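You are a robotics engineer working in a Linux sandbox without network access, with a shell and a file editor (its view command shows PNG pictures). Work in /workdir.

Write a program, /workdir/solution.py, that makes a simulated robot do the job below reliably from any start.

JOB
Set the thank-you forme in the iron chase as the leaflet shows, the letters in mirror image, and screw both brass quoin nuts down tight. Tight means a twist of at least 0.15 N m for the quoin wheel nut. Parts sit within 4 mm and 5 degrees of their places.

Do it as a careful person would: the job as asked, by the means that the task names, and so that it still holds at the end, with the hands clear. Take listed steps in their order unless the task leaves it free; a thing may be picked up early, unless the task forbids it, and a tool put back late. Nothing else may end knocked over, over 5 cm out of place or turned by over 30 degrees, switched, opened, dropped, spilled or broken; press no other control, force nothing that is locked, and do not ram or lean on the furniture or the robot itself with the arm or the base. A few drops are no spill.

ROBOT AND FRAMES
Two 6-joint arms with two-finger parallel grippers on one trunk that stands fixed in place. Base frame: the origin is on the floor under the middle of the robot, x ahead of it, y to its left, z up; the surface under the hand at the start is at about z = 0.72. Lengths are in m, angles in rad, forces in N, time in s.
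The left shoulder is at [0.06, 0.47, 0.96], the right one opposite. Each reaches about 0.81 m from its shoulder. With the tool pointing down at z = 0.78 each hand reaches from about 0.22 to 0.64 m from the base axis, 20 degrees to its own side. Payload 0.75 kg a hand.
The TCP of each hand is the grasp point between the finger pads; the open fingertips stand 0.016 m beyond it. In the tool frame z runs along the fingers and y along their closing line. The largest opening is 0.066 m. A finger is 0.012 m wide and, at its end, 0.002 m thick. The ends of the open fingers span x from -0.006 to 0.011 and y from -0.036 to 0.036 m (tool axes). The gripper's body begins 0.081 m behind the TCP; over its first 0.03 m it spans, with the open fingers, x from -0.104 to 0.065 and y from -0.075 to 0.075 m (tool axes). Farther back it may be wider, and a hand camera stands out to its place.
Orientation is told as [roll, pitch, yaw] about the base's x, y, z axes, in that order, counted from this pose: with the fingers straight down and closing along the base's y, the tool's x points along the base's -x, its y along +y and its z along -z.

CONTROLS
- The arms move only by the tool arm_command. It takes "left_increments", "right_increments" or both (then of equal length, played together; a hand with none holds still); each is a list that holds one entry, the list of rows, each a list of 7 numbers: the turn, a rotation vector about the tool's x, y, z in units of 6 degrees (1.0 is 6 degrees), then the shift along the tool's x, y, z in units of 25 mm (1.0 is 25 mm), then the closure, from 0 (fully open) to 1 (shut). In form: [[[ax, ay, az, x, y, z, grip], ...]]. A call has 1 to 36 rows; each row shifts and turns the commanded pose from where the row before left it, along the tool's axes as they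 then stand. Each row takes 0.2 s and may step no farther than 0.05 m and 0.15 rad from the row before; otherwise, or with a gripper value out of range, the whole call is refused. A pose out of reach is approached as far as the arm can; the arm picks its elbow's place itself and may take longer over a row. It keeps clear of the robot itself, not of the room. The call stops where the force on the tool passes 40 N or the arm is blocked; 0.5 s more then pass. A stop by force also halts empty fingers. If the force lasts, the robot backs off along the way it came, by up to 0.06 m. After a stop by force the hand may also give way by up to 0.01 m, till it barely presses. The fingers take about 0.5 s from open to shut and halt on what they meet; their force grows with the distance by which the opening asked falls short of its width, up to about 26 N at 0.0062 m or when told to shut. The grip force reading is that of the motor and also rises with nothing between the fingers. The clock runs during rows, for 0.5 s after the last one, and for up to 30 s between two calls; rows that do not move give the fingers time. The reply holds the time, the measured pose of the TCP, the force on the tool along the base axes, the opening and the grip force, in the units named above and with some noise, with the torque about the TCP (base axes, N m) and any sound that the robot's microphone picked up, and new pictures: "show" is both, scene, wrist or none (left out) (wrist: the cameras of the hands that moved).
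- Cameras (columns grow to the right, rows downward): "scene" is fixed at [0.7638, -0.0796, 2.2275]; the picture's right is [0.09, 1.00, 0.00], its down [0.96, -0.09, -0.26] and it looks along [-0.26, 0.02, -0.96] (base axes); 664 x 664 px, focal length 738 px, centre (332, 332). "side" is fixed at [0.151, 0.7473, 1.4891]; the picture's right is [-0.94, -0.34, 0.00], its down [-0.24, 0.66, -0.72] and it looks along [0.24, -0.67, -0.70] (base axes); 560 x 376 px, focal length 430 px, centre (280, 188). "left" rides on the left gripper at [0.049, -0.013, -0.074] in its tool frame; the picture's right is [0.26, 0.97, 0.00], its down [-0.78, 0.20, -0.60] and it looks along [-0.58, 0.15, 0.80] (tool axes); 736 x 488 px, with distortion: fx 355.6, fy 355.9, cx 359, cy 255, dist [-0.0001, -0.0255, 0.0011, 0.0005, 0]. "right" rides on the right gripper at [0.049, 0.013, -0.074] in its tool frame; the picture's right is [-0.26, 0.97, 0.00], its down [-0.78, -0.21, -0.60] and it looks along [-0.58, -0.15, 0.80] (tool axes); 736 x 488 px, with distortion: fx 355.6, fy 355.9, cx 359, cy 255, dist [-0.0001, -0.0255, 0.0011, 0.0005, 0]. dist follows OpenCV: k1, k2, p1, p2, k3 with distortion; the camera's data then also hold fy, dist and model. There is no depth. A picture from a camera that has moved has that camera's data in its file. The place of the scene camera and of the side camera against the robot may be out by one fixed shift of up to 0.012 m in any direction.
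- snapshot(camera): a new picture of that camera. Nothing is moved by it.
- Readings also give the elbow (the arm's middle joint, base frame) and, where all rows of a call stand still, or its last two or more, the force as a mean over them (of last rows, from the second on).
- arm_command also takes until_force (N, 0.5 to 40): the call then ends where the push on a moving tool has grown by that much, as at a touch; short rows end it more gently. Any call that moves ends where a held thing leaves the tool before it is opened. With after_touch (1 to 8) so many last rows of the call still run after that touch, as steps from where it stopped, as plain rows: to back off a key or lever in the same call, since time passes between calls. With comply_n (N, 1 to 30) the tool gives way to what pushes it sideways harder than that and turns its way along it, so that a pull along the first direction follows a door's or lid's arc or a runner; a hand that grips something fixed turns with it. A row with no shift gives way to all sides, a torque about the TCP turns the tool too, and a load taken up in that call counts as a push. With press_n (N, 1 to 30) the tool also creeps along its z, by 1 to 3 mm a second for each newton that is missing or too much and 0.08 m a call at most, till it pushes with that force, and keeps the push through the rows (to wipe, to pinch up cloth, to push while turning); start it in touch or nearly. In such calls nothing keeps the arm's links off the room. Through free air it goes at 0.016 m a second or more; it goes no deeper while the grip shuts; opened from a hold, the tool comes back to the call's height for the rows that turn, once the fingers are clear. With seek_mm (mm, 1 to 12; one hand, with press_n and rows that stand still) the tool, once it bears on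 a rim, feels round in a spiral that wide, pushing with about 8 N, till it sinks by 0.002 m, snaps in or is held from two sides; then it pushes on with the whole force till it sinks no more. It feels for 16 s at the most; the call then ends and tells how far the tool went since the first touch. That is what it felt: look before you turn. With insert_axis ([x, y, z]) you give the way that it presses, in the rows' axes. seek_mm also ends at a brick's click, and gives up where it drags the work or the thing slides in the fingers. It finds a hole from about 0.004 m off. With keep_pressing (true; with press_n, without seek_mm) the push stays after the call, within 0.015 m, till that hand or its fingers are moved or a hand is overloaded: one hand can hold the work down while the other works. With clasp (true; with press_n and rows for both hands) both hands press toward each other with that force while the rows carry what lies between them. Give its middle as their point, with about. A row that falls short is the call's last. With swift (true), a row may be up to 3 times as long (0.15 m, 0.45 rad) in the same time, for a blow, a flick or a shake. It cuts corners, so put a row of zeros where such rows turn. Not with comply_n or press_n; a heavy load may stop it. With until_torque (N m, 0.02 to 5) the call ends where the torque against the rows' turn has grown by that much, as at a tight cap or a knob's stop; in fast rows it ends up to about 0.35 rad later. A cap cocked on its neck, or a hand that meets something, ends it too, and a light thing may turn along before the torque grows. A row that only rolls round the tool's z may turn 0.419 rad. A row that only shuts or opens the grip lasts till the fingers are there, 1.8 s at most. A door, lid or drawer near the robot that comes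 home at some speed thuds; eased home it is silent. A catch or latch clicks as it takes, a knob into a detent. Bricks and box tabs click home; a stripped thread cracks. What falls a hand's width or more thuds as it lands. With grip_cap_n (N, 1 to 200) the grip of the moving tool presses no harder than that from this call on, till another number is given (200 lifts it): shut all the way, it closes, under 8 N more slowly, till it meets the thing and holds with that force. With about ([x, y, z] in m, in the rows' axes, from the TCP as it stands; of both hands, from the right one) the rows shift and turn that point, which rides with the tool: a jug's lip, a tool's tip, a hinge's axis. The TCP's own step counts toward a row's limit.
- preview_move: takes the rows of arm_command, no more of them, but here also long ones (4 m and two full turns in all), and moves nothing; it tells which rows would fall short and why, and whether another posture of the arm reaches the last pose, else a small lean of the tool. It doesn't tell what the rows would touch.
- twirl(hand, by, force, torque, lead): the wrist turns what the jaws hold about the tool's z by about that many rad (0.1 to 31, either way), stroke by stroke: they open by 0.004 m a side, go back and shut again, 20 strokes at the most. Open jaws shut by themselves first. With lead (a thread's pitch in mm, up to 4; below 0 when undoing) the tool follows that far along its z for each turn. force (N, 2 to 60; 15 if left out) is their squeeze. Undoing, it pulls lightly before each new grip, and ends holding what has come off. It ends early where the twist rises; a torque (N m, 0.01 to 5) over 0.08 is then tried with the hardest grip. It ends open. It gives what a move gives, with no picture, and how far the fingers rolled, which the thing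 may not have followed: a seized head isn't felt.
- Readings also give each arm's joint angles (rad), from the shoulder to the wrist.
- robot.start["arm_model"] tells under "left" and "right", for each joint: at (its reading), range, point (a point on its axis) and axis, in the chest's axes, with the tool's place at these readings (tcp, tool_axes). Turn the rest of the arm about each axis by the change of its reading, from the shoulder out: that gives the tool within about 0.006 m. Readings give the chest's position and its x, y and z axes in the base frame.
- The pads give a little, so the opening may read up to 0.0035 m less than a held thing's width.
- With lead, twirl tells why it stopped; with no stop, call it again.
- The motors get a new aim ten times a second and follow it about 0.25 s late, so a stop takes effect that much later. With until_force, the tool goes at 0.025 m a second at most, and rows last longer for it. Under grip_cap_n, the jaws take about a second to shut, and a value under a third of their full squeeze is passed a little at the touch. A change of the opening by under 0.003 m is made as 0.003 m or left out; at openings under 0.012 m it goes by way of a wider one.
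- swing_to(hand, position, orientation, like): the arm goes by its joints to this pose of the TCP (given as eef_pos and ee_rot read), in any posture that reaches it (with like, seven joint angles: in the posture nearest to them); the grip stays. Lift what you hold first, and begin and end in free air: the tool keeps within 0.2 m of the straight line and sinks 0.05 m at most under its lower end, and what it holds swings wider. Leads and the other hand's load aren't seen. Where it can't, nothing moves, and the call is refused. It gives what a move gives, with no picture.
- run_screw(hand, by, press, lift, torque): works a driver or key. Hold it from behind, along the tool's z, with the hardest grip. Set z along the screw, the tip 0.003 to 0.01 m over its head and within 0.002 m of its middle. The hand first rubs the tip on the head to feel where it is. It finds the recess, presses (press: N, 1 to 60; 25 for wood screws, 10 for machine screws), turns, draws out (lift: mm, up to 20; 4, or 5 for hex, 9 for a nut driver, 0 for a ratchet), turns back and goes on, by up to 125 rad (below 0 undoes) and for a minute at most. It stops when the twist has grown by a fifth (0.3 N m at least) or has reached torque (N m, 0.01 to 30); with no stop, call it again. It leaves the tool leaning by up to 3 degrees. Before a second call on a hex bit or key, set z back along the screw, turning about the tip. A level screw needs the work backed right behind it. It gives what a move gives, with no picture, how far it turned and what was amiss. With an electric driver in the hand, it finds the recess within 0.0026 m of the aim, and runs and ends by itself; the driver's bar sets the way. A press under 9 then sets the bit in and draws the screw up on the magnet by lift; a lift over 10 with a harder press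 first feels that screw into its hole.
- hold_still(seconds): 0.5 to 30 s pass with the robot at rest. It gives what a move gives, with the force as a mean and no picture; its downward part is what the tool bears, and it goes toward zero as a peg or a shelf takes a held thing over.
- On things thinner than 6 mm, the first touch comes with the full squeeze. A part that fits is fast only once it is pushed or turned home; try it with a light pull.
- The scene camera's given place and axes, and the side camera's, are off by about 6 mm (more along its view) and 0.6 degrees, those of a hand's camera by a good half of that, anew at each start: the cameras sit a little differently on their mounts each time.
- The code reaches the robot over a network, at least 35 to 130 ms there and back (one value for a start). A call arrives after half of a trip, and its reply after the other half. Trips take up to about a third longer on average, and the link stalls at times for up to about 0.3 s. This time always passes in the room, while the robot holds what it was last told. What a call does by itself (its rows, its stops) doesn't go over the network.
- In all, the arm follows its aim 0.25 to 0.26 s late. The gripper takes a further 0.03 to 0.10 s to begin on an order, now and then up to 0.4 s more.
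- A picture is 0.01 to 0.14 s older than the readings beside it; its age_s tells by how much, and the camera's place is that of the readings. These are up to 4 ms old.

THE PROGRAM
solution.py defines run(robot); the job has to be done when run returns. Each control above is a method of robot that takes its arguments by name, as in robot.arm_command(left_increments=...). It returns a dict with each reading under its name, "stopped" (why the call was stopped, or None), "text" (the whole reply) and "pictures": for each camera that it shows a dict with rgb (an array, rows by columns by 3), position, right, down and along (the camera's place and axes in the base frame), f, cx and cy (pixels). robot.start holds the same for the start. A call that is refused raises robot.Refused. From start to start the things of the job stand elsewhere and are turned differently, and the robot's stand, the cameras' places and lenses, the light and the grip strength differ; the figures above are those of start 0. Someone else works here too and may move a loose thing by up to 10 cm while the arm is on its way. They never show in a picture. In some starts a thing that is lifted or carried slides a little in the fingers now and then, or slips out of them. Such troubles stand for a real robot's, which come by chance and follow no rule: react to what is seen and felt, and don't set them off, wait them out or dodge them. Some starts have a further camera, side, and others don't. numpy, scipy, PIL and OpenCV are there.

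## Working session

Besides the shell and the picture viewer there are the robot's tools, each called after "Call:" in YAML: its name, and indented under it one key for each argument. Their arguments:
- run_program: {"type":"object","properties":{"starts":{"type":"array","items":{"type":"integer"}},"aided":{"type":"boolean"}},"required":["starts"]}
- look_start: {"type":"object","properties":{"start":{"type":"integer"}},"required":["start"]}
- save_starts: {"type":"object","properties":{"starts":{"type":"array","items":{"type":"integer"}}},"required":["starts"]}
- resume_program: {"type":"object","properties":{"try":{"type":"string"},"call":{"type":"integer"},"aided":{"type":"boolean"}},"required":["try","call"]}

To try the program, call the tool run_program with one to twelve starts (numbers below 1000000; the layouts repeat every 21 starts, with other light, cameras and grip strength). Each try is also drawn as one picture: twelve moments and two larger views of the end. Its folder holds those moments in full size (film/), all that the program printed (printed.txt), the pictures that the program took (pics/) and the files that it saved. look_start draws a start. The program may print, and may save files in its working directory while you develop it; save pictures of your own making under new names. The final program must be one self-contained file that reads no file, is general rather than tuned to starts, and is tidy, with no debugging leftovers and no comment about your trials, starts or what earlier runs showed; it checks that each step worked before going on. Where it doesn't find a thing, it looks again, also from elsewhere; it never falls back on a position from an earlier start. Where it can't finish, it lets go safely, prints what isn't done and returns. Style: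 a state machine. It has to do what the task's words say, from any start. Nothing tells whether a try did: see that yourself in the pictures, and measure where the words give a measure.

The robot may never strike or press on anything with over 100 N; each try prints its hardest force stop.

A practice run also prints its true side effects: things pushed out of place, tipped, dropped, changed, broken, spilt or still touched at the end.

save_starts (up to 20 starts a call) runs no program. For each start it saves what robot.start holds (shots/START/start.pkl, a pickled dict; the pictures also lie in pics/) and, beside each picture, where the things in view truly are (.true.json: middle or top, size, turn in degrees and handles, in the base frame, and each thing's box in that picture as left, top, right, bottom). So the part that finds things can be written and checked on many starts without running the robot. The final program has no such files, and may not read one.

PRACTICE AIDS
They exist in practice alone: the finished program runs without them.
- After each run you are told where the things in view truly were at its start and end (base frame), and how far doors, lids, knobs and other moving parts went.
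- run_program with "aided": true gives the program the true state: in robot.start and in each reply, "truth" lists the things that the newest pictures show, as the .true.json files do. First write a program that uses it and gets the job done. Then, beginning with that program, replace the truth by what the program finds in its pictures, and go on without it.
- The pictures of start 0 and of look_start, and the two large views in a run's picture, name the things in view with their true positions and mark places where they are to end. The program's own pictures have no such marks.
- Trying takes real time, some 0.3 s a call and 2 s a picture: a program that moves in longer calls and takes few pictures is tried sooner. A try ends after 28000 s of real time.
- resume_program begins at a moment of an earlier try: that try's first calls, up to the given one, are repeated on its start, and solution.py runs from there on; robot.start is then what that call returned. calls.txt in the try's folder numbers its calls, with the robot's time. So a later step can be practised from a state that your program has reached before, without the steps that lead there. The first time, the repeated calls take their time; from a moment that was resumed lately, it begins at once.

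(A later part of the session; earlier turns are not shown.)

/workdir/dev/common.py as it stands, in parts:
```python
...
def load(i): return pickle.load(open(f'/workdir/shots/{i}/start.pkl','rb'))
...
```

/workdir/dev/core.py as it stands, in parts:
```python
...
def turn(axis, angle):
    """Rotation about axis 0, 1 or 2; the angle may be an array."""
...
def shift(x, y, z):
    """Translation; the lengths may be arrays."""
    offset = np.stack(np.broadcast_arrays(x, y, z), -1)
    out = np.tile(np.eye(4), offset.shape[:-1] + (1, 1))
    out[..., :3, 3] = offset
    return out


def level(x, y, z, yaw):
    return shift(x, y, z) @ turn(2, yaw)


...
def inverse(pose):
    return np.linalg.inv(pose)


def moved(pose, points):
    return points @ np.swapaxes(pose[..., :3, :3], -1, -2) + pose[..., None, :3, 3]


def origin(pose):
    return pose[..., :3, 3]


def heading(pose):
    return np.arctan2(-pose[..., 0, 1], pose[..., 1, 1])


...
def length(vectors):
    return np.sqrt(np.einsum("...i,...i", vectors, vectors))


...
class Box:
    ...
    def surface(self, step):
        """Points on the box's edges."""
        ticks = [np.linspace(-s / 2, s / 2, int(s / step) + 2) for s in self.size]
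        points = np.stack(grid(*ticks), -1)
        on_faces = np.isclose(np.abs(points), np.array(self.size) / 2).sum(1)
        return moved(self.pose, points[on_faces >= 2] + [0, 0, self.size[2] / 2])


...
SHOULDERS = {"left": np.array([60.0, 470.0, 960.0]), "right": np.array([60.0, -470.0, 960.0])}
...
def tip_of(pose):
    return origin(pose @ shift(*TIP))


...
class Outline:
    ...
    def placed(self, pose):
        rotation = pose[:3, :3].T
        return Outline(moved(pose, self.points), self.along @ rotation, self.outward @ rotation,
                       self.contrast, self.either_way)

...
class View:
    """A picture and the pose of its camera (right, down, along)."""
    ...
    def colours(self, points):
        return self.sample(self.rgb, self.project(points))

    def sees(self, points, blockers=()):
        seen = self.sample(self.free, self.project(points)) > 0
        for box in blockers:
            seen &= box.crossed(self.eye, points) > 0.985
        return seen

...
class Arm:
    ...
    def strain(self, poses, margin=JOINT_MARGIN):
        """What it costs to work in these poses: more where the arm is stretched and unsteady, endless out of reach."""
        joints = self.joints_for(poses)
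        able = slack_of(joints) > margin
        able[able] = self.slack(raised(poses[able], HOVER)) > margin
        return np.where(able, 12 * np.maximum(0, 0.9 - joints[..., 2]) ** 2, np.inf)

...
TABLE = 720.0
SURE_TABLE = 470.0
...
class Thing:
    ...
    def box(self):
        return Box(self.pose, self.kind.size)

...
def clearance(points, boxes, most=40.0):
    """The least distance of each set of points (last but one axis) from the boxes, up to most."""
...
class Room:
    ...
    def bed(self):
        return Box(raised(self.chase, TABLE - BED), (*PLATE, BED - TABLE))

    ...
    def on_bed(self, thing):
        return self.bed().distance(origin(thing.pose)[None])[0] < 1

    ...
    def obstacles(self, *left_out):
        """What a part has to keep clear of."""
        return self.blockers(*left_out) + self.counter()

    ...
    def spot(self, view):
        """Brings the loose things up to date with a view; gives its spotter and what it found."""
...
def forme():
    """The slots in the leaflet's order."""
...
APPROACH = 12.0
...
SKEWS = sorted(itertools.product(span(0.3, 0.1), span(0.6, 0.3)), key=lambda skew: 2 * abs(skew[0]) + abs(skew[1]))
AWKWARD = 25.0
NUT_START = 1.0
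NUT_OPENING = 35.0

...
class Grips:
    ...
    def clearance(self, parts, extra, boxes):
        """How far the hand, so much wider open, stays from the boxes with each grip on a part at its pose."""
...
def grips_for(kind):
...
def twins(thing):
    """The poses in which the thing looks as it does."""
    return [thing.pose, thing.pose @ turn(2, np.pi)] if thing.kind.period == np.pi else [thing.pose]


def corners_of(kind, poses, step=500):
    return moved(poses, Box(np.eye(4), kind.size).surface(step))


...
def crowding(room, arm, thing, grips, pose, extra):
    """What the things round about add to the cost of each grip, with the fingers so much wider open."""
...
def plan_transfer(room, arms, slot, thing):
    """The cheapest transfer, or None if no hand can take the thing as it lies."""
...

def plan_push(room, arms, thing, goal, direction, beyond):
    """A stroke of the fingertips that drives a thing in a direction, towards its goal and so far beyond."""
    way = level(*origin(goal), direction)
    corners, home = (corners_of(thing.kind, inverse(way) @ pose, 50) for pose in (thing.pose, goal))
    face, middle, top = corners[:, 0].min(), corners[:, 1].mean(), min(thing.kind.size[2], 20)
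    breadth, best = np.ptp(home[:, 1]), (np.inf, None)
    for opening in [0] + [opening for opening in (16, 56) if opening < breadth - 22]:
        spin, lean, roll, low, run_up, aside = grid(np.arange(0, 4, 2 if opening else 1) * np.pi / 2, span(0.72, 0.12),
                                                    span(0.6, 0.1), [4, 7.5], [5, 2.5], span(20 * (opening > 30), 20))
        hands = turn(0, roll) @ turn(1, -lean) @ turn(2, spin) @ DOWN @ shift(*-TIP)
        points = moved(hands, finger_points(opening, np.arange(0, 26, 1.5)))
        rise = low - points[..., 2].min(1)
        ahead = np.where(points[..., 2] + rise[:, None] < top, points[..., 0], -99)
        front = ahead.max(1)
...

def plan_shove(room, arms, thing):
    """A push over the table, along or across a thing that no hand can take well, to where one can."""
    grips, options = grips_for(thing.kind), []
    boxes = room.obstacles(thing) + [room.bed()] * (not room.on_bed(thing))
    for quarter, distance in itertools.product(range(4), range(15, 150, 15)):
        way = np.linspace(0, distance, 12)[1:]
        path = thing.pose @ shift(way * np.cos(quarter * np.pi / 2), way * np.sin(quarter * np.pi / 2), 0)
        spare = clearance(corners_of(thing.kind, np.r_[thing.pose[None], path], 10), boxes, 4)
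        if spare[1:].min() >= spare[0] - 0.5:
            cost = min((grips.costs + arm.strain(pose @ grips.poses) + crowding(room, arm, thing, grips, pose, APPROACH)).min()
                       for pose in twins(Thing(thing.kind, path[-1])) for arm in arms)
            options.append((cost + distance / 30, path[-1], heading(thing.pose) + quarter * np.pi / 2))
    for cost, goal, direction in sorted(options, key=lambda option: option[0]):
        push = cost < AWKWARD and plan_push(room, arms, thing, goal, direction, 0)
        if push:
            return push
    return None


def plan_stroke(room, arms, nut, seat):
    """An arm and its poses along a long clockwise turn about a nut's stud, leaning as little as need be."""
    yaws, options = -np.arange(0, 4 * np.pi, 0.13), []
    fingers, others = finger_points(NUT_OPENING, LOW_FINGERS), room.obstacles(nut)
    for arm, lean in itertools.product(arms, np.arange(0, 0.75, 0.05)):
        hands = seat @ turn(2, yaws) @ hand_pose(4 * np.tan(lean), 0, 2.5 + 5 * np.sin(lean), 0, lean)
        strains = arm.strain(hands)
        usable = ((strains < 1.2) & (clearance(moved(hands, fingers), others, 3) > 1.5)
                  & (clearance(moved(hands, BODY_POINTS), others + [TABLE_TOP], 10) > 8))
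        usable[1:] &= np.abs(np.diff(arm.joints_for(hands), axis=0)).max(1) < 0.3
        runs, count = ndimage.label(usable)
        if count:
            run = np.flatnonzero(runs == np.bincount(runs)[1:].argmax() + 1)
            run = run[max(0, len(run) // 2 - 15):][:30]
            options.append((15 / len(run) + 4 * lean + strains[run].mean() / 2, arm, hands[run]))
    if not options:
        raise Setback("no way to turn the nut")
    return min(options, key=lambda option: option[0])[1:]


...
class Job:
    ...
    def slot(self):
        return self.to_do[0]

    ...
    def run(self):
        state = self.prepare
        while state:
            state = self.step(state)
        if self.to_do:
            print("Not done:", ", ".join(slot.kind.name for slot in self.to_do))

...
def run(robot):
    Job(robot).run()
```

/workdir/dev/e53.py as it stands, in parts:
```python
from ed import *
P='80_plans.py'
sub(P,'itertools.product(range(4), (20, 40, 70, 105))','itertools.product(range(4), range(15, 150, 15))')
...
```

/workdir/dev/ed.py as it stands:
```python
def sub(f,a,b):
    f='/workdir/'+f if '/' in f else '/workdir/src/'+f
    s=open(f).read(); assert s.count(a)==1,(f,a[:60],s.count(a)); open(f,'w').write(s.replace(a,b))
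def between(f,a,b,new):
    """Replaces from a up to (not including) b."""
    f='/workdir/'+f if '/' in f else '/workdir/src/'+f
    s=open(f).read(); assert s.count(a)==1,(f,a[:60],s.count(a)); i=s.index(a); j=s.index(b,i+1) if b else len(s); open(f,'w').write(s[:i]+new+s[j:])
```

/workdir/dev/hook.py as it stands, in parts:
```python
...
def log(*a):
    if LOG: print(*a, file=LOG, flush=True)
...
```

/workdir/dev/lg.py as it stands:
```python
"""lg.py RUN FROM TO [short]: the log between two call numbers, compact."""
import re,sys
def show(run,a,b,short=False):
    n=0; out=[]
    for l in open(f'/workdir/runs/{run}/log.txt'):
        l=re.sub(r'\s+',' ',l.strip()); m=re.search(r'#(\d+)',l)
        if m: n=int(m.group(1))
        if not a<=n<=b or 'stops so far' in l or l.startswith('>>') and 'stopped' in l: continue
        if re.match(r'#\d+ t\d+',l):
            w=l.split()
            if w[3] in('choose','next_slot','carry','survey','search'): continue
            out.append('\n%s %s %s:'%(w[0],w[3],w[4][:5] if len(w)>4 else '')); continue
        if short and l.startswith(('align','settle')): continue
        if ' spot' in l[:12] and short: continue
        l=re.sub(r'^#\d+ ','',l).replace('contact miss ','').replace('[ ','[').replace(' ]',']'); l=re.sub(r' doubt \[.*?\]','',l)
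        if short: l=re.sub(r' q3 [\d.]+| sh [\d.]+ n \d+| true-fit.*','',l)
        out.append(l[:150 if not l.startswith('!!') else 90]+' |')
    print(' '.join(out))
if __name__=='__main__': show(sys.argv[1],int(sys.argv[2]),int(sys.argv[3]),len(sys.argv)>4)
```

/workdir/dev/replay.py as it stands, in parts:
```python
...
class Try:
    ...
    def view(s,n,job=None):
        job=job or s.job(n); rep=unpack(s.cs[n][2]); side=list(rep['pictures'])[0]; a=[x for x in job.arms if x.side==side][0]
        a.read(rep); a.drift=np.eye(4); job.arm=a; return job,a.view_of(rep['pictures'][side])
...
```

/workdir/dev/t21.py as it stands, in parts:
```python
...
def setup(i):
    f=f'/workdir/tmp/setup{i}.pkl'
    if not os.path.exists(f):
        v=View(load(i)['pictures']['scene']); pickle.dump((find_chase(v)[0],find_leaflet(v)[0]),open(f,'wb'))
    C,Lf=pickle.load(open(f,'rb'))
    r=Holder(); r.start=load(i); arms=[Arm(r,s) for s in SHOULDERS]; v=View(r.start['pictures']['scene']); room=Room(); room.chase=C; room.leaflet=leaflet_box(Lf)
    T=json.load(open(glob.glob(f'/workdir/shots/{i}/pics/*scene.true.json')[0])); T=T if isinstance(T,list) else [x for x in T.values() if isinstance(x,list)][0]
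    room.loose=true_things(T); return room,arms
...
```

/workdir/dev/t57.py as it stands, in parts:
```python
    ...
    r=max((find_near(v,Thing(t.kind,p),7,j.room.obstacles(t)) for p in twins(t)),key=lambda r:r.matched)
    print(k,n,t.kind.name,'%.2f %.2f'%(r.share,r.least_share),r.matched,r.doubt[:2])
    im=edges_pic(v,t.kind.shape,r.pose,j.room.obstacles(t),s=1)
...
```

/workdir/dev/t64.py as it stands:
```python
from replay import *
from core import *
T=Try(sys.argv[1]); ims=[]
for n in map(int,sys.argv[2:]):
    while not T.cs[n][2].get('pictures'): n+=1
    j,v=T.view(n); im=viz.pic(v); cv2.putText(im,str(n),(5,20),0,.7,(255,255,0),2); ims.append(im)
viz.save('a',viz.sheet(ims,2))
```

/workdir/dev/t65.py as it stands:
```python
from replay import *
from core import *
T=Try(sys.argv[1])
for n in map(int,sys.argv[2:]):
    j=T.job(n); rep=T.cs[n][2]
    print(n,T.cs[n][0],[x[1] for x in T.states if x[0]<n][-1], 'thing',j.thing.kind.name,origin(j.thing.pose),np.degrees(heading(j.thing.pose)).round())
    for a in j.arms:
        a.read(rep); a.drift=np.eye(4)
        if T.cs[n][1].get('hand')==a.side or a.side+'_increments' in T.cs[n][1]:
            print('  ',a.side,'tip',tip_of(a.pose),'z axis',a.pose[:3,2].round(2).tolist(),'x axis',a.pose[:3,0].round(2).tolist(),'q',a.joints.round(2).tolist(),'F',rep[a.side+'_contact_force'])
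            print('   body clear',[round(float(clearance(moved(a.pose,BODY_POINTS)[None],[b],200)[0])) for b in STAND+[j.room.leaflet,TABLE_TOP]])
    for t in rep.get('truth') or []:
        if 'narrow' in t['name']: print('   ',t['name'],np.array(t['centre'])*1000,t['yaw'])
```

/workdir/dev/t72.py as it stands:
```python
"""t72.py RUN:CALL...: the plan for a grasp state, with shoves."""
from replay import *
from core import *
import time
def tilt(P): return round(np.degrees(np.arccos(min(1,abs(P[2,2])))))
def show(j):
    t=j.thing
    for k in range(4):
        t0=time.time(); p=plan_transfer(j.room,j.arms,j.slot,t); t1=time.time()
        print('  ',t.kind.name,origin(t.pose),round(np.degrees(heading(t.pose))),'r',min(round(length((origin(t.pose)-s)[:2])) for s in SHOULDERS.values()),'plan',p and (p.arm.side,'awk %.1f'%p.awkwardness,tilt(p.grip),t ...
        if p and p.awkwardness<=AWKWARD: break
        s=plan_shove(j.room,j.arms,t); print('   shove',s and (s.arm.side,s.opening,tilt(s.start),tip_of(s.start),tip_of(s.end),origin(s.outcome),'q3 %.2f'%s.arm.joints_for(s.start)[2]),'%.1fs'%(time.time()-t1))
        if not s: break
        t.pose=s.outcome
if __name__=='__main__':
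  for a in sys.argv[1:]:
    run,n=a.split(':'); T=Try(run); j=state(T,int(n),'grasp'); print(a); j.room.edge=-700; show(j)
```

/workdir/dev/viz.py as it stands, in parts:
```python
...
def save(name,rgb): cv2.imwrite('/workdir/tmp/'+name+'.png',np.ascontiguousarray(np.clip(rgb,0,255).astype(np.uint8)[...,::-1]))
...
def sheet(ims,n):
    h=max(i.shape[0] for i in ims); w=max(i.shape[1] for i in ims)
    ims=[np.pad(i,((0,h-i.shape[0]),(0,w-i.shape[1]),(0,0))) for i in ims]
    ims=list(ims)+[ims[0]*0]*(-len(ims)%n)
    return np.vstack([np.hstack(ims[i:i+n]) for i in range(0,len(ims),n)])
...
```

```bash
cd /workdir/dev; export OMP_NUM_THREADS=1 OPENBLAS_NUM_THREADS=1; cat > e54.py <<'EOF'
from ed import *
P='80_plans.py'
sub(P,'''def plan_push(room, arms, thing, goal, direction, beyond):
    """A stroke of the fingertips that drives a thing in a direction, towards its goal and so far beyond."""''','''def plan_push(room, arms, thing, goal, direction, beyond=0.0, off_middle=0.0):
    """A stroke of the fingertips that drives a thing in a direction, towards its goal and so far beyond."""''')
sub(P,'corners[:, 1].mean(), min','corners[:, 1].mean() + off_middle, min')
sub(P,'breadth, best = np.ptp(home[:, 1]), (np.inf, None)','breadth, best = np.ptp(home[:, 1]) - 2 * abs(off_middle), (np.inf, None)')
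between(P,'def plan_shove','def plan_stroke','''def plan_shove(room, arms, thing):
    """A push over the table, along or across a thing that no hand can take well, to where one can.

    A bar whose far side is out of reach in the middle is first swung in by its nearer end.
    """
    kind, grips, options = thing.kind, grips_for(thing.kind), []
    boxes = room.obstacles(thing) + [room.bed()] * (not room.on_bed(thing))
    for direction, distance in itertools.product(heading(thing.pose) + np.arange(4) * np.pi / 2, range(15, 150, 15)):
        path = shift(*np.outer([np.cos(direction), np.sin(direction), 0], np.linspace(0, distance, 12))) @ thing.pose
        spare = clearance(corners_of(kind, path, 10), boxes, 4)
        if spare.min() > spare[0] - 0.5:
            cost = min((grips.costs + arm.strain(pose @ grips.poses) + crowding(room, arm, thing, grips, pose, APPROACH)).min()
                       for pose in twins(Thing(kind, path[-1])) for arm in arms)
            options += [(cost + distance / 30, path[-1], direction, 0)] * bool(cost < AWKWARD)
    shoulder = min(moved(inverse(thing.pose), np.array(list(SHOULDERS.values()))), key=length)
    if kind.size[0] > 100 and length(shoulder[:2]) > TOOL_DOWN_REACH:
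        end, side = np.sign(shoulder[:2])
        options += [(2 * AWKWARD + offset, thing.pose @ shift(0, 35 * side, 0), heading(thing.pose) + side * np.pi / 2,
                     -end * side * offset) for offset in np.linspace(0, kind.size[0] / 2 - 10, 4)]
    pushes = (plan_push(room, arms, thing, goal, direction, off_middle=offset)
              for _, goal, direction, offset in sorted(options, key=lambda option: option[0]))
    return next(filter(None, pushes), None)


''')
sub(P,'AWKWARD = 25.0\n','AWKWARD = 25.0\nTOOL_DOWN_REACH = 595.0\n')
EOF
python e54.py; python build.py; python t72.py 018_start4:827 018_start14:904
cat > t63.py <<'EOF'
"""Can every kind be taken wherever it may lie?  t63.py N MODE"""
from t21 import *
import core
from multiprocessing import Pool
def one(seed):
    rng=np.random.default_rng(seed); room,arms=setup([0,3,5,8,10,12][seed%6]); room.loose=[]; room.edge=-760; F=forme(); slot=F[[0,1,2,7,15,17,4][seed%7]]
    for s in F[:F.index(slot)]: room.placed[s]=Thing(s.kind,room.chase@s.pose)
    while True:
        mode=int(sys.argv[2])
        if mode<2:
            r=rng.uniform(640,710); a=rng.uniform(-1.2,1.2); p=SHOULDERS[rng.choice(['left','right'])][:2]+r*np.array([np.cos(a),np.sin(a)])
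        else: p=np.array([rng.uniform(130,230),rng.uniform(-600,600)])
        rr=min(length(p-s[:2]) for s in SHOULDERS.values()); t=Thing(slot.kind,level(*p,720,rng.uniform(-3.14,3.14)),1.)
        pts=t.box.surface(10)
        if (mode==2 or rr>640) and abs(p[1])<640 and clearance(pts[None],[room.bed(),room.leaflet])[0]>15: break
    room.loose=[t]; t0=time.time(); s=''; yaw=heading(t.pose)
    for k in range(9):
        q=plan_transfer(room,arms,slot,t)
        if q is None or q.awkwardness>AWKWARD:
            h=plan_shove(room,arms,t)
            if h:
                off=moved(inverse(t.pose),tip_of(h.start)[None])[0]; d=origin(inverse(t.pose)@h.outcome)
                if abs(off[0])>22 and abs(d[1])>5 and not h.opening:
                    pv=shift(-np.sign(off[0])*t.kind.size[0]/2,0,0); t.pose=t.pose@pv@turn(2,d[1]/(off[0]-pv[0,3]))@inverse(pv); s+='swing '
                else: t.pose=h.outcome; s+='shove '
                continue
        if q is None: s+='FAIL'; break
        s+=f'{q.arm.side[0]}{tilt(q.grip)}/{np.degrees(np.arccos(min(1,q.skew[2,2]))):.0f}/{np.degrees(heading(q.skew)):.0f}/o{tip_of(q.grip)[0]:.0f} '; t.pose=q.target
        if not q.staged: break
    return slot.kind.name[:5],p.round().tolist(),round(np.degrees(yaw)),round(rr),s,round(time.time()-t0)
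if __name__=='__main__':
    R=Pool(2).map(one,range(int(sys.argv[1])))
    print(len(R),'fails',sum('FAIL' in r[4] for r in R),'mean time',np.mean([r[5] for r in R]))
    for r in sorted(R,key=lambda r:r[3] if sys.argv[2]=='0' else r[1][0]):
        if 'FAIL' in r[4] or 's' in r[4]: print(*r)
EOF
python t63.py 70 0
```

```text
018_start4:827
   quoin [ 711.6 -265.7  720. ] -70 r 683 plan None 0.7s
   shove ('right', 0, 41, array([ 738.8, -255.6,  730.7]), array([ 697.8, -270.8,  730.7]), array([ 675.4, -279.2,  720. ]), 'q3 0.83') 2.1s
   quoin [ 675.4 -279.2  720. ] -70 r 644 plan None 0.3s
   shove ('right', 56, 28, array([ 703.5, -268.7,  726.3]), array([ 642.6, -291.4,  726.3]), array([ 619.1, -300.1,  720. ]), 'q3 0.80') 1.8s
   quoin [ 619.1 -300.1  720. ] -70 r 584 plan ('right', 'awk 0.3', 0, 0, 0, False, array([404.5, -61.2, 734.5]), array([ 0.,  0., 40.])) 0.4s
018_start14:904
   quoin [ 743.3 -371.5  720. ] -59 r 690 plan None 0.4s
   shove ('right', 56, 41, array([ 744. , -317.1,  730.7]), array([ 709.9, -338. ,  730.7]), array([ 713.5, -389.7,  720. ]), 'q3 0.85') 2.7s
   quoin [ 713.5 -389.7  720. ] -59 r 658 plan ('right', 'awk 8.1', 32, 6, 17, True, array([ 439., -280.,  720.]), array([ 0.,  0., 40.])) 0.5s
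70 fails 0 mean time 6.457142857142857
quoin [707.0, 535.0] 104 650 shove l0/0/-0/o0  2
wide  [724.0, 549.0] 91 669 shove l0/0/-0/o0  13
narro [730.0, -384.0] 105 675 shove r6/0/-0/o-0 l0/0/-0/o0  17
quoin [732.0, -406.0] -70 675 shove r6/0/-0/o0  3
regle [739.0, -424.0] 112 680 shove r13/0/-0/o1  20
narro [740.0, -391.0] 94 685 shove shove r0/6/0/o0 l0/0/-0/o0  23
narro [739.0, -568.0] -86 686 shove r13/6/-0/o1 l13/0/-0/o1  15
narro [747.0, -398.0] 114 691 shove r25/0/-0/o-25  13
narro [723.0, -253.0] 93 698 shove shove r25/0/-0/o-25  20
wide  [765.0, 510.0] -65 706 swing swing l32/0/17/o-62 r25/0/-0/o-24  29
narro [764.0, -415.0] -61 707 swing r32/6/17/o-65 r19/0/-0/o-25  18
quoin [760.0, 578.0] 52 708 shove l38/6/-17/o-3 r0/0/-0/o0  5
```

```bash
cd /workdir/dev; export OMP_NUM_THREADS=1 OPENBLAS_NUM_THREADS=1; python t63.py 98 2; python t65.py 018_start3 604 | cut -c1-600 | head; python t65.py 018_start12 205 | cut -c1-600 | head
```

```text
98 fails 38 mean time 8.040816326530612
A [130.0, 447.0] -93 74 FAIL 6
quoin [131.0, 263.0] -61 219 FAIL 4
K [135.0, 22.0] -45 454 FAIL 6
regle [139.0, -316.0] 108 173 FAIL 18
K [142.0, -290.0] -34 198 FAIL 6
quoin [143.0, -1.0] 37 476 FAIL 9
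quoin [146.0, -600.0] -102 156 FAIL 5
quoin [146.0, 87.0] -44 393 FAIL 7
nut [151.0, -416.0] 59 106 FAIL 5
quoin [151.0, 244.0] 68 244 FAIL 5
nut [152.0, 22.0] -151 457 FAIL 9
K [154.0, -85.0] -147 396 FAIL 9
regle [154.0, 346.0] 80 155 FAIL 16
nut [155.0, 536.0] -112 116 FAIL 6
wide  [155.0, 33.0] 94 447 FAIL 15
K [156.0, -242.0] 113 248 FAIL 8
A [158.0, -47.0] -136 435 FAIL 10
narro [158.0, 492.0] 115 101 FAIL 15
K [161.0, 456.0] -92 102 FAIL 7
A [162.0, -546.0] 46 127 FAIL 7
wide  [163.0, 585.0] -65 154 FAIL 17
nut [167.0, 326.0] 62 179 FAIL 7
A [167.0, 218.0] 7 274 FAIL 6
narro [168.0, 269.0] -64 229 FAIL 18
A [169.0, 115.0] 5 371 FAIL 9
quoin [170.0, 261.0] -79 236 FAIL 5
nut [172.0, 511.0] -81 119 FAIL 5
nut [174.0, 82.0] 147 404 FAIL 10
nut [178.0, 418.0] 62 129 FAIL 6
regle [179.0, -300.0] 79 207 FAIL 16
regle [179.0, -236.0] -83 263 FAIL 21
quoin [180.0, 47.0] -131 440 FAIL 12
A [184.0, -188.0] -47 308 FAIL 10
quoin [184.0, 496.0] -99 127 FAIL 5
narro [186.0, 591.0] -109 174 FAIL 17
regle [187.0, 34.0] 95 454 FAIL 21
narro [193.0, 477.0] 99 133 FAIL 15
narro [203.0, 480.0] 90 144 FAIL 14
narro [209.0, 61.0] -92 435 shove l0/0/-0/o0  16
narro [215.0, 462.0] 96 155 shove l38/6/17/o-24 r19/0/-0/o-25  25
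quoin [221.0, -507.0] -82 165 shove r32/6/17/o-2 r0/0/-0/o0  5
604 arm_command grasp thing Y [266.2 463.4 720. ] -23.0
   left tip [265.  463.  768.9] z axis [-0.08, -0.2, -0.98] x axis [0.38, 0.9, -0.22] q [0.15, 0.12, 2.58, -0.35, 0.55, 2.42] F [0.8, -0.2, -2.8]
   body clear [24, 53, 200, 200, 96]
    narrow furniture block [494. 219. 733.] 90.0
    narrow furniture block [ 686. -339.  727.] 108.0
205 arm_command grasp thing K [215.3 445.9 720. ] 179.0
   left tip [213.  446.1 768.3] z axis [-0.43, 0.0, -0.91] x axis [-0.91, 0.01, 0.43] q [-0.09, 0.24, 2.5, -0.04, 0.85, -0.09] F [-0.1, -0.4, -2.5]
   body clear [34, 52, 200, 200, 83]
    narrow furniture block [ 660. -186.  727.] 118.0
    narrow furniture block [494. 119. 733.] -90.0
```

```bash
cd /workdir/dev; python lg.py 018_start3 598 645 s | cut -c1-330; python lg.py 018_start12 198 216 s | cut -c1-330; python lg.py 018_start8 655 700 s | cut -c1-330; cat t68.py
```

```text
near O moved [-1.6 5.9 -0.1 0. 0. -0.2] | near O moved [-1.6 -0.5 -0.1 0. 0. -0.2] | 
#598 inspect Y: 
#601 grasp Y: plan left tilt 13 tip [-0. -0.9 8.] w 42 gap [9. 5.] 453.1 106.0 726.0 -0.0d | near Y moved [4.9 0.8 0. 0. 0. -1.4] | !! #604 grasp: the part does not show under the hand | 
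#604 recover Y: 
#607 inspect Y: 
#614 grasp Y: plan left tilt 44 tip [-3.9 0. 8.] w 28 skew 11 17 staged 263.0 100.0 720.0 90.0d | >> #615 left hand out of reach, approached as far as the arm can: row 29 (row 29: the arm would meet the robot's body; short by 0.02 m and 0.0 rad) | near Y moved [0. -0. 0. -0. 0. 0.] | !! #617 grasp: the part does not show under t
#617 recover Y: 
#620 review Y: near narrow furniture moved [-0.8 0.1 -0. 0. -0. -0.1] | near narrow furniture moved [-0. -0.1 -0. 0. -0. -0.] | near wide furniture moved [-0.9 -0.9 -0. -0. 0. 0.5] | near wide furniture moved [-0.5 -0. -0. -0. 0. -0.] | near K moved [0. -0.7 0. -0. 0. -4.1] | near K moved [0. 0. 0. 0. 0. 0.] | near N moved [1.3 
#624 nudge narro: near narrow furniture moved [-0.6 -0.3 -0. 0. -0. -0.5] | near narrow furniture moved [-0.5 0.1 -0.1 0. -0. -0.2] | 
#629 nudge K: near K moved [0.5 0.5 -0. -0. 0. 0.2] | 
#631 nudge U: near U moved [0.3 -0.2 -0.1 0. 0. 0.2] | 
#633 nudge O: near O moved [0.5 -0.3 -0. 0. 0. -1.] | 
#635 inspect Y: !! #641 inspect: the Y is not where it was | 
#641 recover Y:
near wide furniture moved [3.8 0.3 -0.2 -0. -0. 0.2] | near wide furniture moved [3.8 0.3 -0.2 -0. -0. 0.2] | 
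#198 inspect K: 
#202 grasp K: plan left tilt 25 tip [1.9 -0. 8.] w 27 gap [3.1 9.] 516.8 84.2 726.0 -0.6d | near K moved [0. 1.2 0. -0. -0. 3.4] | !! #205 grasp: the part does not show under the hand | 
#205 recover K: 
#208 inspect K: !! #214 inspect: the K is not where it was | 
#214 recover K:
near Y moved [-0.4 5.6 -0.1 -0. -0. -0.1] | near Y moved [-0.4 0.1 -0.1 -0. -0. -0.1] | 
#655 inspect heart: 
#659 grasp heart: plan left tilt 44 tip [3.9 0. 8.] w 28 skew 0 34 staged 231.0 40.0 720.0 180.0d | >> #661 left hand out of reach, approached as far as the arm can: row 10 (row 10: the arm would meet the robot's body; short by 0.016 m and 0.0 rad) | near heart moved [-0. -0. 0. 0. -0. -0.] | !! #663 grasp: the part does not sho
#663 recover heart: 
#666 inspect heart: 
#669 grasp heart: plan left tilt 44 tip [3.9 0. 8.] w 28 skew 0 34 staged 231.0 40.0 720.0 180.0d | near heart moved [0.6 0.2 -0. -0. 0. 0.1] | [-1. 1.1 -0.3] F [-3.7 2.9 5.2] tq -0.00 op 56.4 | in hand [8.2 -0.3 0.5 -0.1 0.4 0.3] open 27.1 | in hand [-0.1 0. -1.6 -0. 8.9 0.] open 27.1 | delivery staged 215.0 40.0 720.0 180.0d |
#680 stage heart: in hand [0.2 -0.1 0.3 -0.1 1.9 -0.] open 27.1 | [12.1 0.2 11.5] F [0.4 8.2 16.9] tq 0.12 op 27.1 | [13. -0.1 11.4] F [5.4 1.9 14.9] tq 0.15 op 27.1 | !! #683 stage: something lies on the spot | 
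#683 recover heart: delivery staged 215.0 100.0 720.0 180.0d | 
#687 stage heart: in hand [0. 0. 0.1 0. 0.4 -0.1] open 27.1 | [2.4 1.4 5.8] F [-3.7 7.5 14.2] tq 0.05 op 27.1 | [3.1 1.4 5.5] F [-3.7 8.9 12.9] tq 0.01 op 27.1 | 
#692 review heart: near narrow furniture moved [-0.8 0.9 0. -0. 0. -0.3] | near narrow furniture moved [-0.1 0.2 0. -0. 0. -0.5] | near wide furniture moved [-0. -0. -0.1 0. 0. -0.1] | near wide furniture moved [0.3 0. -0.1 0. 0. -0.1] | near K moved [-0.3 -0.5 -0. -0. -0. 0.1] | near K moved [0.2 0.1 -0. 0. -0. 0.1] | near N mo
#697 nudge narro: near narrow furniture moved [-0.4 4.2 0. -0. -0. -3.5] |
"""Things that moved (truth) in calls where they should not have."""
from replay import *
from core import *
def things(rep): return [(t['name'],np.array(t['centre'])*1000,t['yaw'],t.get('foot_top_z')) for t in rep.get('truth') or []]
for run in sys.argv[1:]:
    T=Try(run); last=None; names={}
    st=sorted((x[0],i,x[1]) for i,x in enumerate(T.states))
    for n,(name,args,rep) in enumerate(T.cs):
        if not isinstance(rep,dict) or not rep.get('truth'): continue
        now=things(rep)
        side=[k[:-11] for k in args if k.endswith('_increments')]
        if last and side:
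            rows=args[side[0]+'_increments'][0]; way=length(np.array(rep[side[0]+'_eef_pos'])-np.array(lastrep.get(side[0]+'_eef_pos',rep[side[0]+'_eef_pos'])))*1000
            for nm,c,yaw,z in now:
                old=[o for o in last if o[0]==nm]
                if not old or len(old)!=len([o for o in now if o[0]==nm]): continue
                o=min(old,key=lambda o:length(o[1]-c)); d=c-o[1]
                held=rep[side[0]+'_gripper_force']>5 and length(c-np.array(rep[side[0]+'_eef_pos'])*1000)<90
                if length(d)>2.5 and not held and way>55:
                    s=[x[2] for x in st if x[0]<n][-1]
                    print(run,n,s,side[0],'way %.0f'%way,nm,o[1],'->',d,'yaw %.0f'%(yaw-o[2]),'hand at',np.array(rep[side[0]+'_eef_pos'])*1000)
        last,lastrep=now,(rep if 'left_eef_pos' in rep else lastrep)
```

```bash
cd /workdir/dev; export OMP_NUM_THREADS=1 OPENBLAS_NUM_THREADS=1; python t72.py 018_start3:614 018_start8:659; python t64.py 018_start12 205 211 214; ls ../runs/018_start12/film
```

```text
018_start3:614
   Y [182.7 514.  720. ] -26 r 130 plan ('left', 'awk 22.6', 44, 11, 17, True, array([263., 260., 720.]), array([42.6,  1.8, 42.2])) 3.5s
018_start8:659
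   heart [192.9 254.5 720. ] 131 r 253 plan ('left', 'awk 19.6', 44, 0, 34, True, array([263.,  40., 720.]), array([ 40.4, -10.7,  43.1])) 3.6s
00_0s.png
01_48s.png
02_97s.png
03_180s.png
04_300s.png
05_469s.png
06_657s.png
07_909s.png
08_1123s.png
09_1388s.png
10_1632s.png
11_1946s.png
```

View /workdir/tmp/a.png

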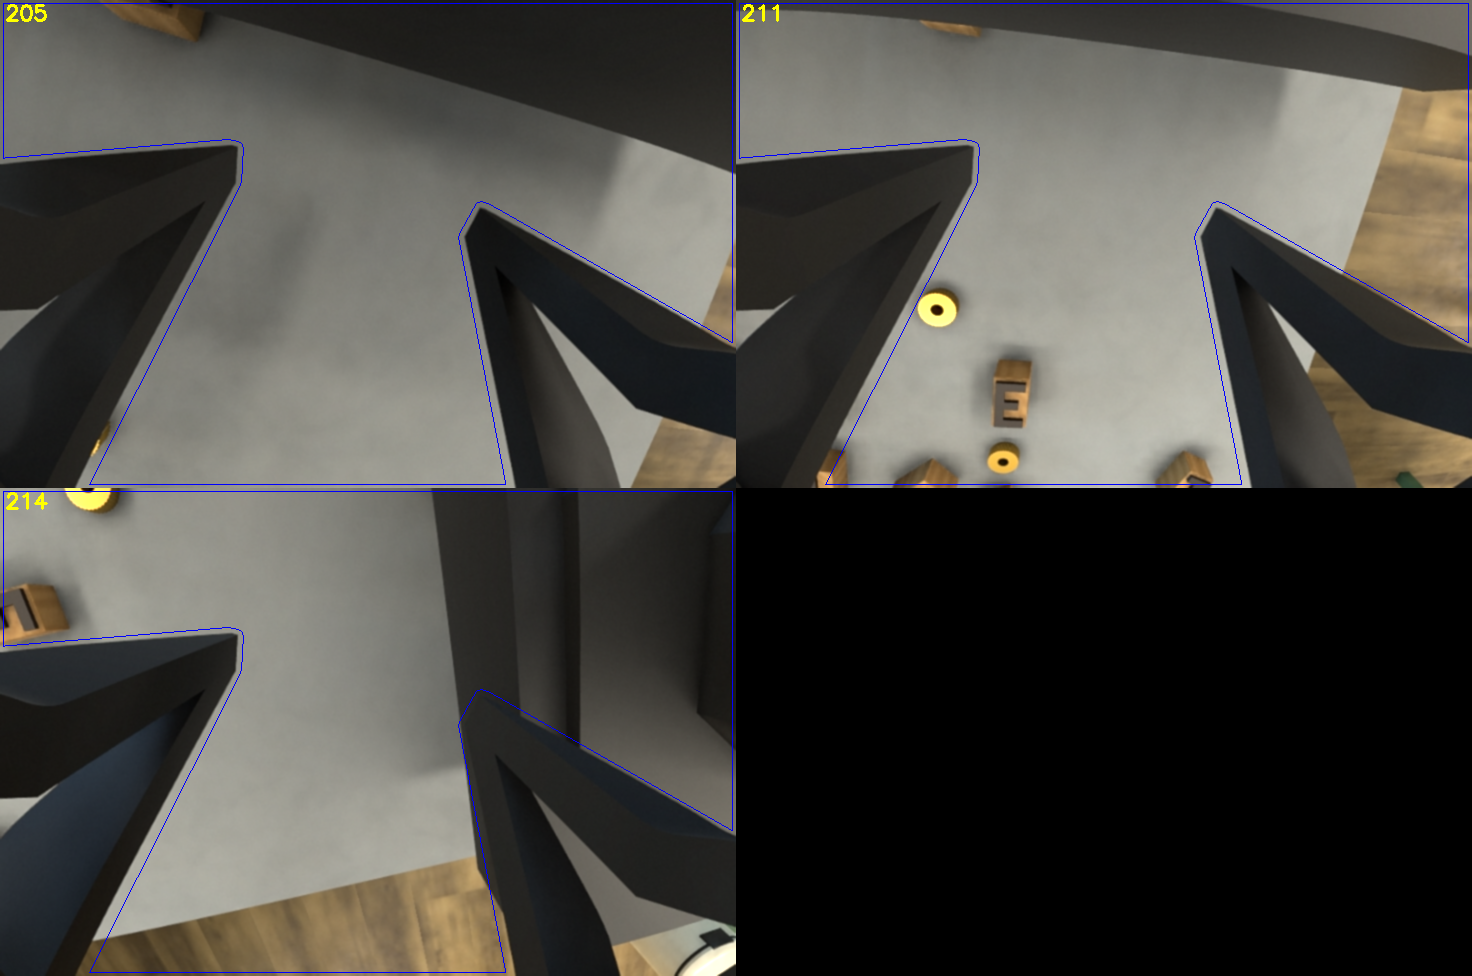

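```bash
cd /workdir/dev; cat t71.py | head -40; cat t70.py | head -30
```

```text
"""In-hand changes by the truth: pose of the held thing relative to the hand, call by call."""
from replay import *
from core import *
for run in sys.argv[1:]:
    T=Try(run); st=[(x[0],x[1]) for x in T.states]; held={}; out=[]; nh=0
    for n,(name,args,rep) in enumerate(T.cs):
        if not isinstance(rep,dict) or not rep.get('truth'): continue
        for side in ('left','right'):
            if side+'_eef_pos' not in rep: continue
            p=np.array(rep[side+'_eef_pos'])*1000; R=Rotation.from_euler('xyz',rep[side+'_ee_rot']).as_matrix()
            t=min(rep['truth'],key=lambda t:length(np.array(t['centre'])*1000-p)); c=np.array(t['centre'])*1000
            if rep[side+'_gripper_force']>12 and rep[side+'_grip_width']>.008 and length(c-p)<90 and abs(rep[side+'_grip_width']*1000-23.3)>1.2:
                rel=R.T@(c-p); h=(t['foot_top_z'][1]-t['foot_top_z'][0])*1000
                if side in held and held[side][0]==t['name']:
                    d=rel-held[side][1]
                    if length(d)>2.2 or abs(h-held[side][2])>8: out.append('#%d %s %s +%.0fs d%s h%+.0f'%(n,[x[1] for x in st if x[0]<n][-1],t['name'][:13],rep['time_s']-held[side][3],d.round(0),h-held[side][2]))
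                    held[side]=t['name'],rel,h,held[side][3]
                else: held[side]=t['name'],rel,h,rep['time_s']; nh+=1
            else: held.pop(side,None)
    print(run,nh,' | '.join(o for o in out if 'quoin' not in o and 'grasp' not in o or 'grasp' in o and 'h+0' not in o)[:900])
from replay import *
from core import *
run=sys.argv[1]; T=Try(run); sign=float(sys.argv[2]); V=[]
first=min(x[0] for x in T.states if x[1]=='survey')
for n,(nm,a,r) in enumerate(T.cs):
    if n>first and isinstance(r,dict) and r.get('pictures') and nm=='arm_command':
        side=list(r['pictures'])[0]; y=r[side+'_eef_pos'][1]*1000
        if y*sign>380 and len(V)<9 and r[side+'_eef_pos'][2]>.86: V.append(T.view(n)[1])
x,y=np.meshgrid(np.arange(150,850,2.),np.arange(400,850,2.)*sign,indexing='ij'); ims=[]
for z in (720,750,780,810,840):
    P=np.stack([x,y,x*0+z],-1); acc=0; w=0; sq=0
    for v in V:
        s=v.sees(P.reshape(-1,3)).reshape(x.shape)[...,None]; c=v.colours(P); acc=acc+c*s; w=w+s
    im=np.clip(acc/np.maximum(w,1)*1.0,0,255).astype(np.uint8); im=cv2.resize(im,None,fx=1.5,fy=1.5)
    for yy in range(400,850,100): cv2.line(im,(int((yy-400)*.75),0),(int((yy-400)*.75),15),(255,0,0)); cv2.putText(im,str(yy),(int((yy-400)*.75),25),0,.4,(255,0,0))
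    for xx in range(200,850,100): cv2.putText(im,str(xx),(0,int((xx-150)*.75)),0,.4,(255,0,0))
    cv2.putText(im,str(z),(250,500),0,.7,(255,255,0),2); ims.append(im)
viz.save(sys.argv[3],viz.sheet(ims,5))
```

```bash
cd /workdir/dev; export OMP_NUM_THREADS=1 OPENBLAS_NUM_THREADS=1; cat > t74.py <<'EOF'
"""Edge detection on the survey views of a run, with a mosaic."""
from replay import *
from core import *
from multiprocessing import Pool
def one(run):
    T=Try(run); first=min(x[0] for x in T.states if x[1]=='survey'); last=min(x[0] for x in T.states if x[1]=='inspect')
    job=T.job(first+1); room=job.room; out=[]; V=[]
    for n in range(first+1,last+1):
        nm,a,r=T.cs[n]
        if isinstance(r,dict) and r.get('pictures') and nm=='arm_command':
            v=T.view(n,job)[1]; room.spot(v); out.append(round(room.edge)); V.append(v)
    x,y=np.meshgrid(np.arange(150,850,3.),-np.arange(400,850,3.),indexing='ij'); P=np.stack([x,y,x*0+720],-1); acc=0; w=0
    for v in V:
        s=v.sees(P.reshape(-1,3)).reshape(x.shape)[...,None]; acc=acc+v.colours(P)*s; w=w+s
    im=np.clip(acc/np.maximum(w,1),0,255).astype(np.uint8); im=cv2.resize(im,None,fx=1.5,fy=1.5)
    u=int((-room.edge-400)/2); im[::6,u]=(255,0,0); im[1::6,u]=(255,0,0); cv2.putText(im,run[4:]+' %.0f'%room.edge,(5,15),0,.5,(255,255,0),1)
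    print(run,sorted(set(out))[::-1],len(room.loose),flush=True); return im
if __name__=='__main__': viz.save('a',viz.sheet(Pool(2).map(one,sys.argv[1:]),6))
EOF
sed -n 1,30p viz.py | grep -n "def save" ; time python t74.py $(cd ../runs; ls -d 018_start*)
```

```text
2:def save(name,rgb): cv2.imwrite('/workdir/tmp/'+name+'.png',np.ascontiguousarray(np.clip(rgb,0,255).astype(np.uint8)[...,::-1]))
018_start0 [-660, -690, -692, -694, -696, -698] 21
018_start12 [-470, -594, -596, -600, -602, -604] 20
018_start14 [-470, -648, -690, -740, -742] 21
018_start1 [-470, -666, -692, -694, -696, -698] 21
018_start15 [-470, -622, -640, -642, -644, -646, -648] 20
018_start17 [-470, -676, -690, -692, -694, -696, -698] 21
018_start3 [-470, -476, -490, -492, -494, -496, -498, -500, -780] 21
018_start16 [-470, -634, -636, -638, -640, -642, -644] 21
018_start4 [-628, -688, -690, -692, -766, -768] 20
018_start7 [-676, -686, -688, -690, -692, -694] 20
018_start5 [-470, -586, -592, -596, -598, -600, -602, -604] 20
018_start8 [-470, -634, -636, -638, -640, -642, -644] 19
real	4m23.992s
user	8m34.873s
sys	0m1.786s
```

View /workdir/tmp/a.png

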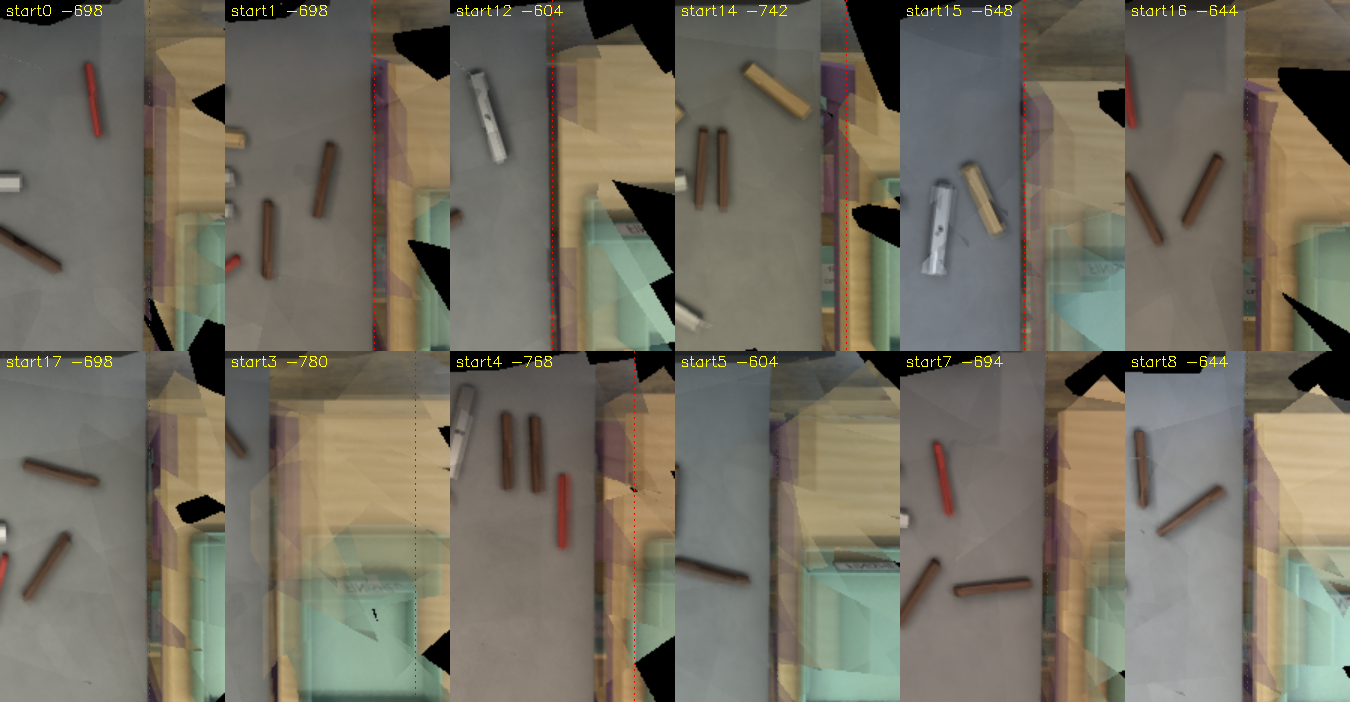

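```bash
cd /workdir/dev; export OMP_NUM_THREADS=1 OPENBLAS_NUM_THREADS=1; cat > t75.py <<'EOF'
from replay import *
from core import *
from common import load
def table_edge(view):
    x, y = np.meshgrid(np.arange(380, 760, 4), np.arange(-300, -800, -2), indexing="ij")
    points = np.stack([x, y, np.full_like(x, TABLE)], -1)
    shades = np.log(view.colours(points) + 10)
    shades -= np.median(shades[y > -SURE_TABLE], 0)
    bare = (np.ptp(shades, axis=-1) < 0.12) & (np.abs(shades[..., 1]) < 0.5) & view.sees(points)
    return y[0, np.r_[bare.mean(0)[:-1] < 0.25, True].argmax()],bare.mean(0),view.colours(points)
ims=[]
for i in list(range(20))+list(range(21,41)):
    v=View(load(i)['pictures']['scene']); e,b,c=table_edge(v); k=(-e-300)//2
    print(i,e,'%.2f %.2f'%(b[:k-3].min(),b[k+3:k+30].max(initial=0)),end=' | ')
    im=c.copy(); im[::3,k]=(255,0,0); im=np.ascontiguousarray(im.astype(np.uint8)); cv2.putText(im,str(i),(5,15),0,.5,(255,255,0),1); ims.append(im)
viz.save('a',viz.sheet(ims,5))
EOF
python t75.py
```

```text
0 -682 0.42 0.00 | 1 -696 0.60 0.00 | 2 -524 0.45 0.48 | 3 -478 0.81 0.00 | 4 -604 0.35 0.59 | 5 -592 0.45 0.29 | 6 -634 0.65 0.01 | 7 -332 0.36 0.85 | 8 -650 0.49 0.00 | 9 -638 0.26 0.22 | 10 -600 0.31 0.47 | 11 -614 0.54 0.00 | 12 -612 0.67 0.17 | 13 -614 0.34 0.63 | 14 -712 0.59 0.00 | 15 -646 0.60 0.00 | 16 -660 0.77 0.26 | 17 -668 0.76 0.06 | 18 -670 0.53 0.08 | 19 -640 0.54 0.19 | 21 -682 0.41 0.00 | 22 -690 0.59 0.01 | 23 -484 0.31 0.35 | 24 -502 0.79 0.33 | 25 -690 0.36 0.38 | 26 -320 0.28 0.40 | 27 -644 0.67 0.00 | 28 -676 0.56 0.13 | 29 -642 0.43 0.25 | 30 -366 0.35 0.74 | 31 -752 0.28 0.14 | 32 -594 0.25 0.00 | 33 -572 0.65 0.32 | 34 -606 0.26 0.00 | 35 -706 0.59 0.00 | 36 -654 0.31 0.20 | 37 -630 0.81 0.00 | 38 -714 0.42 0.33 | 39 -680 0.53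 0.14 | 40 -300 0.00 0.06 | 
```

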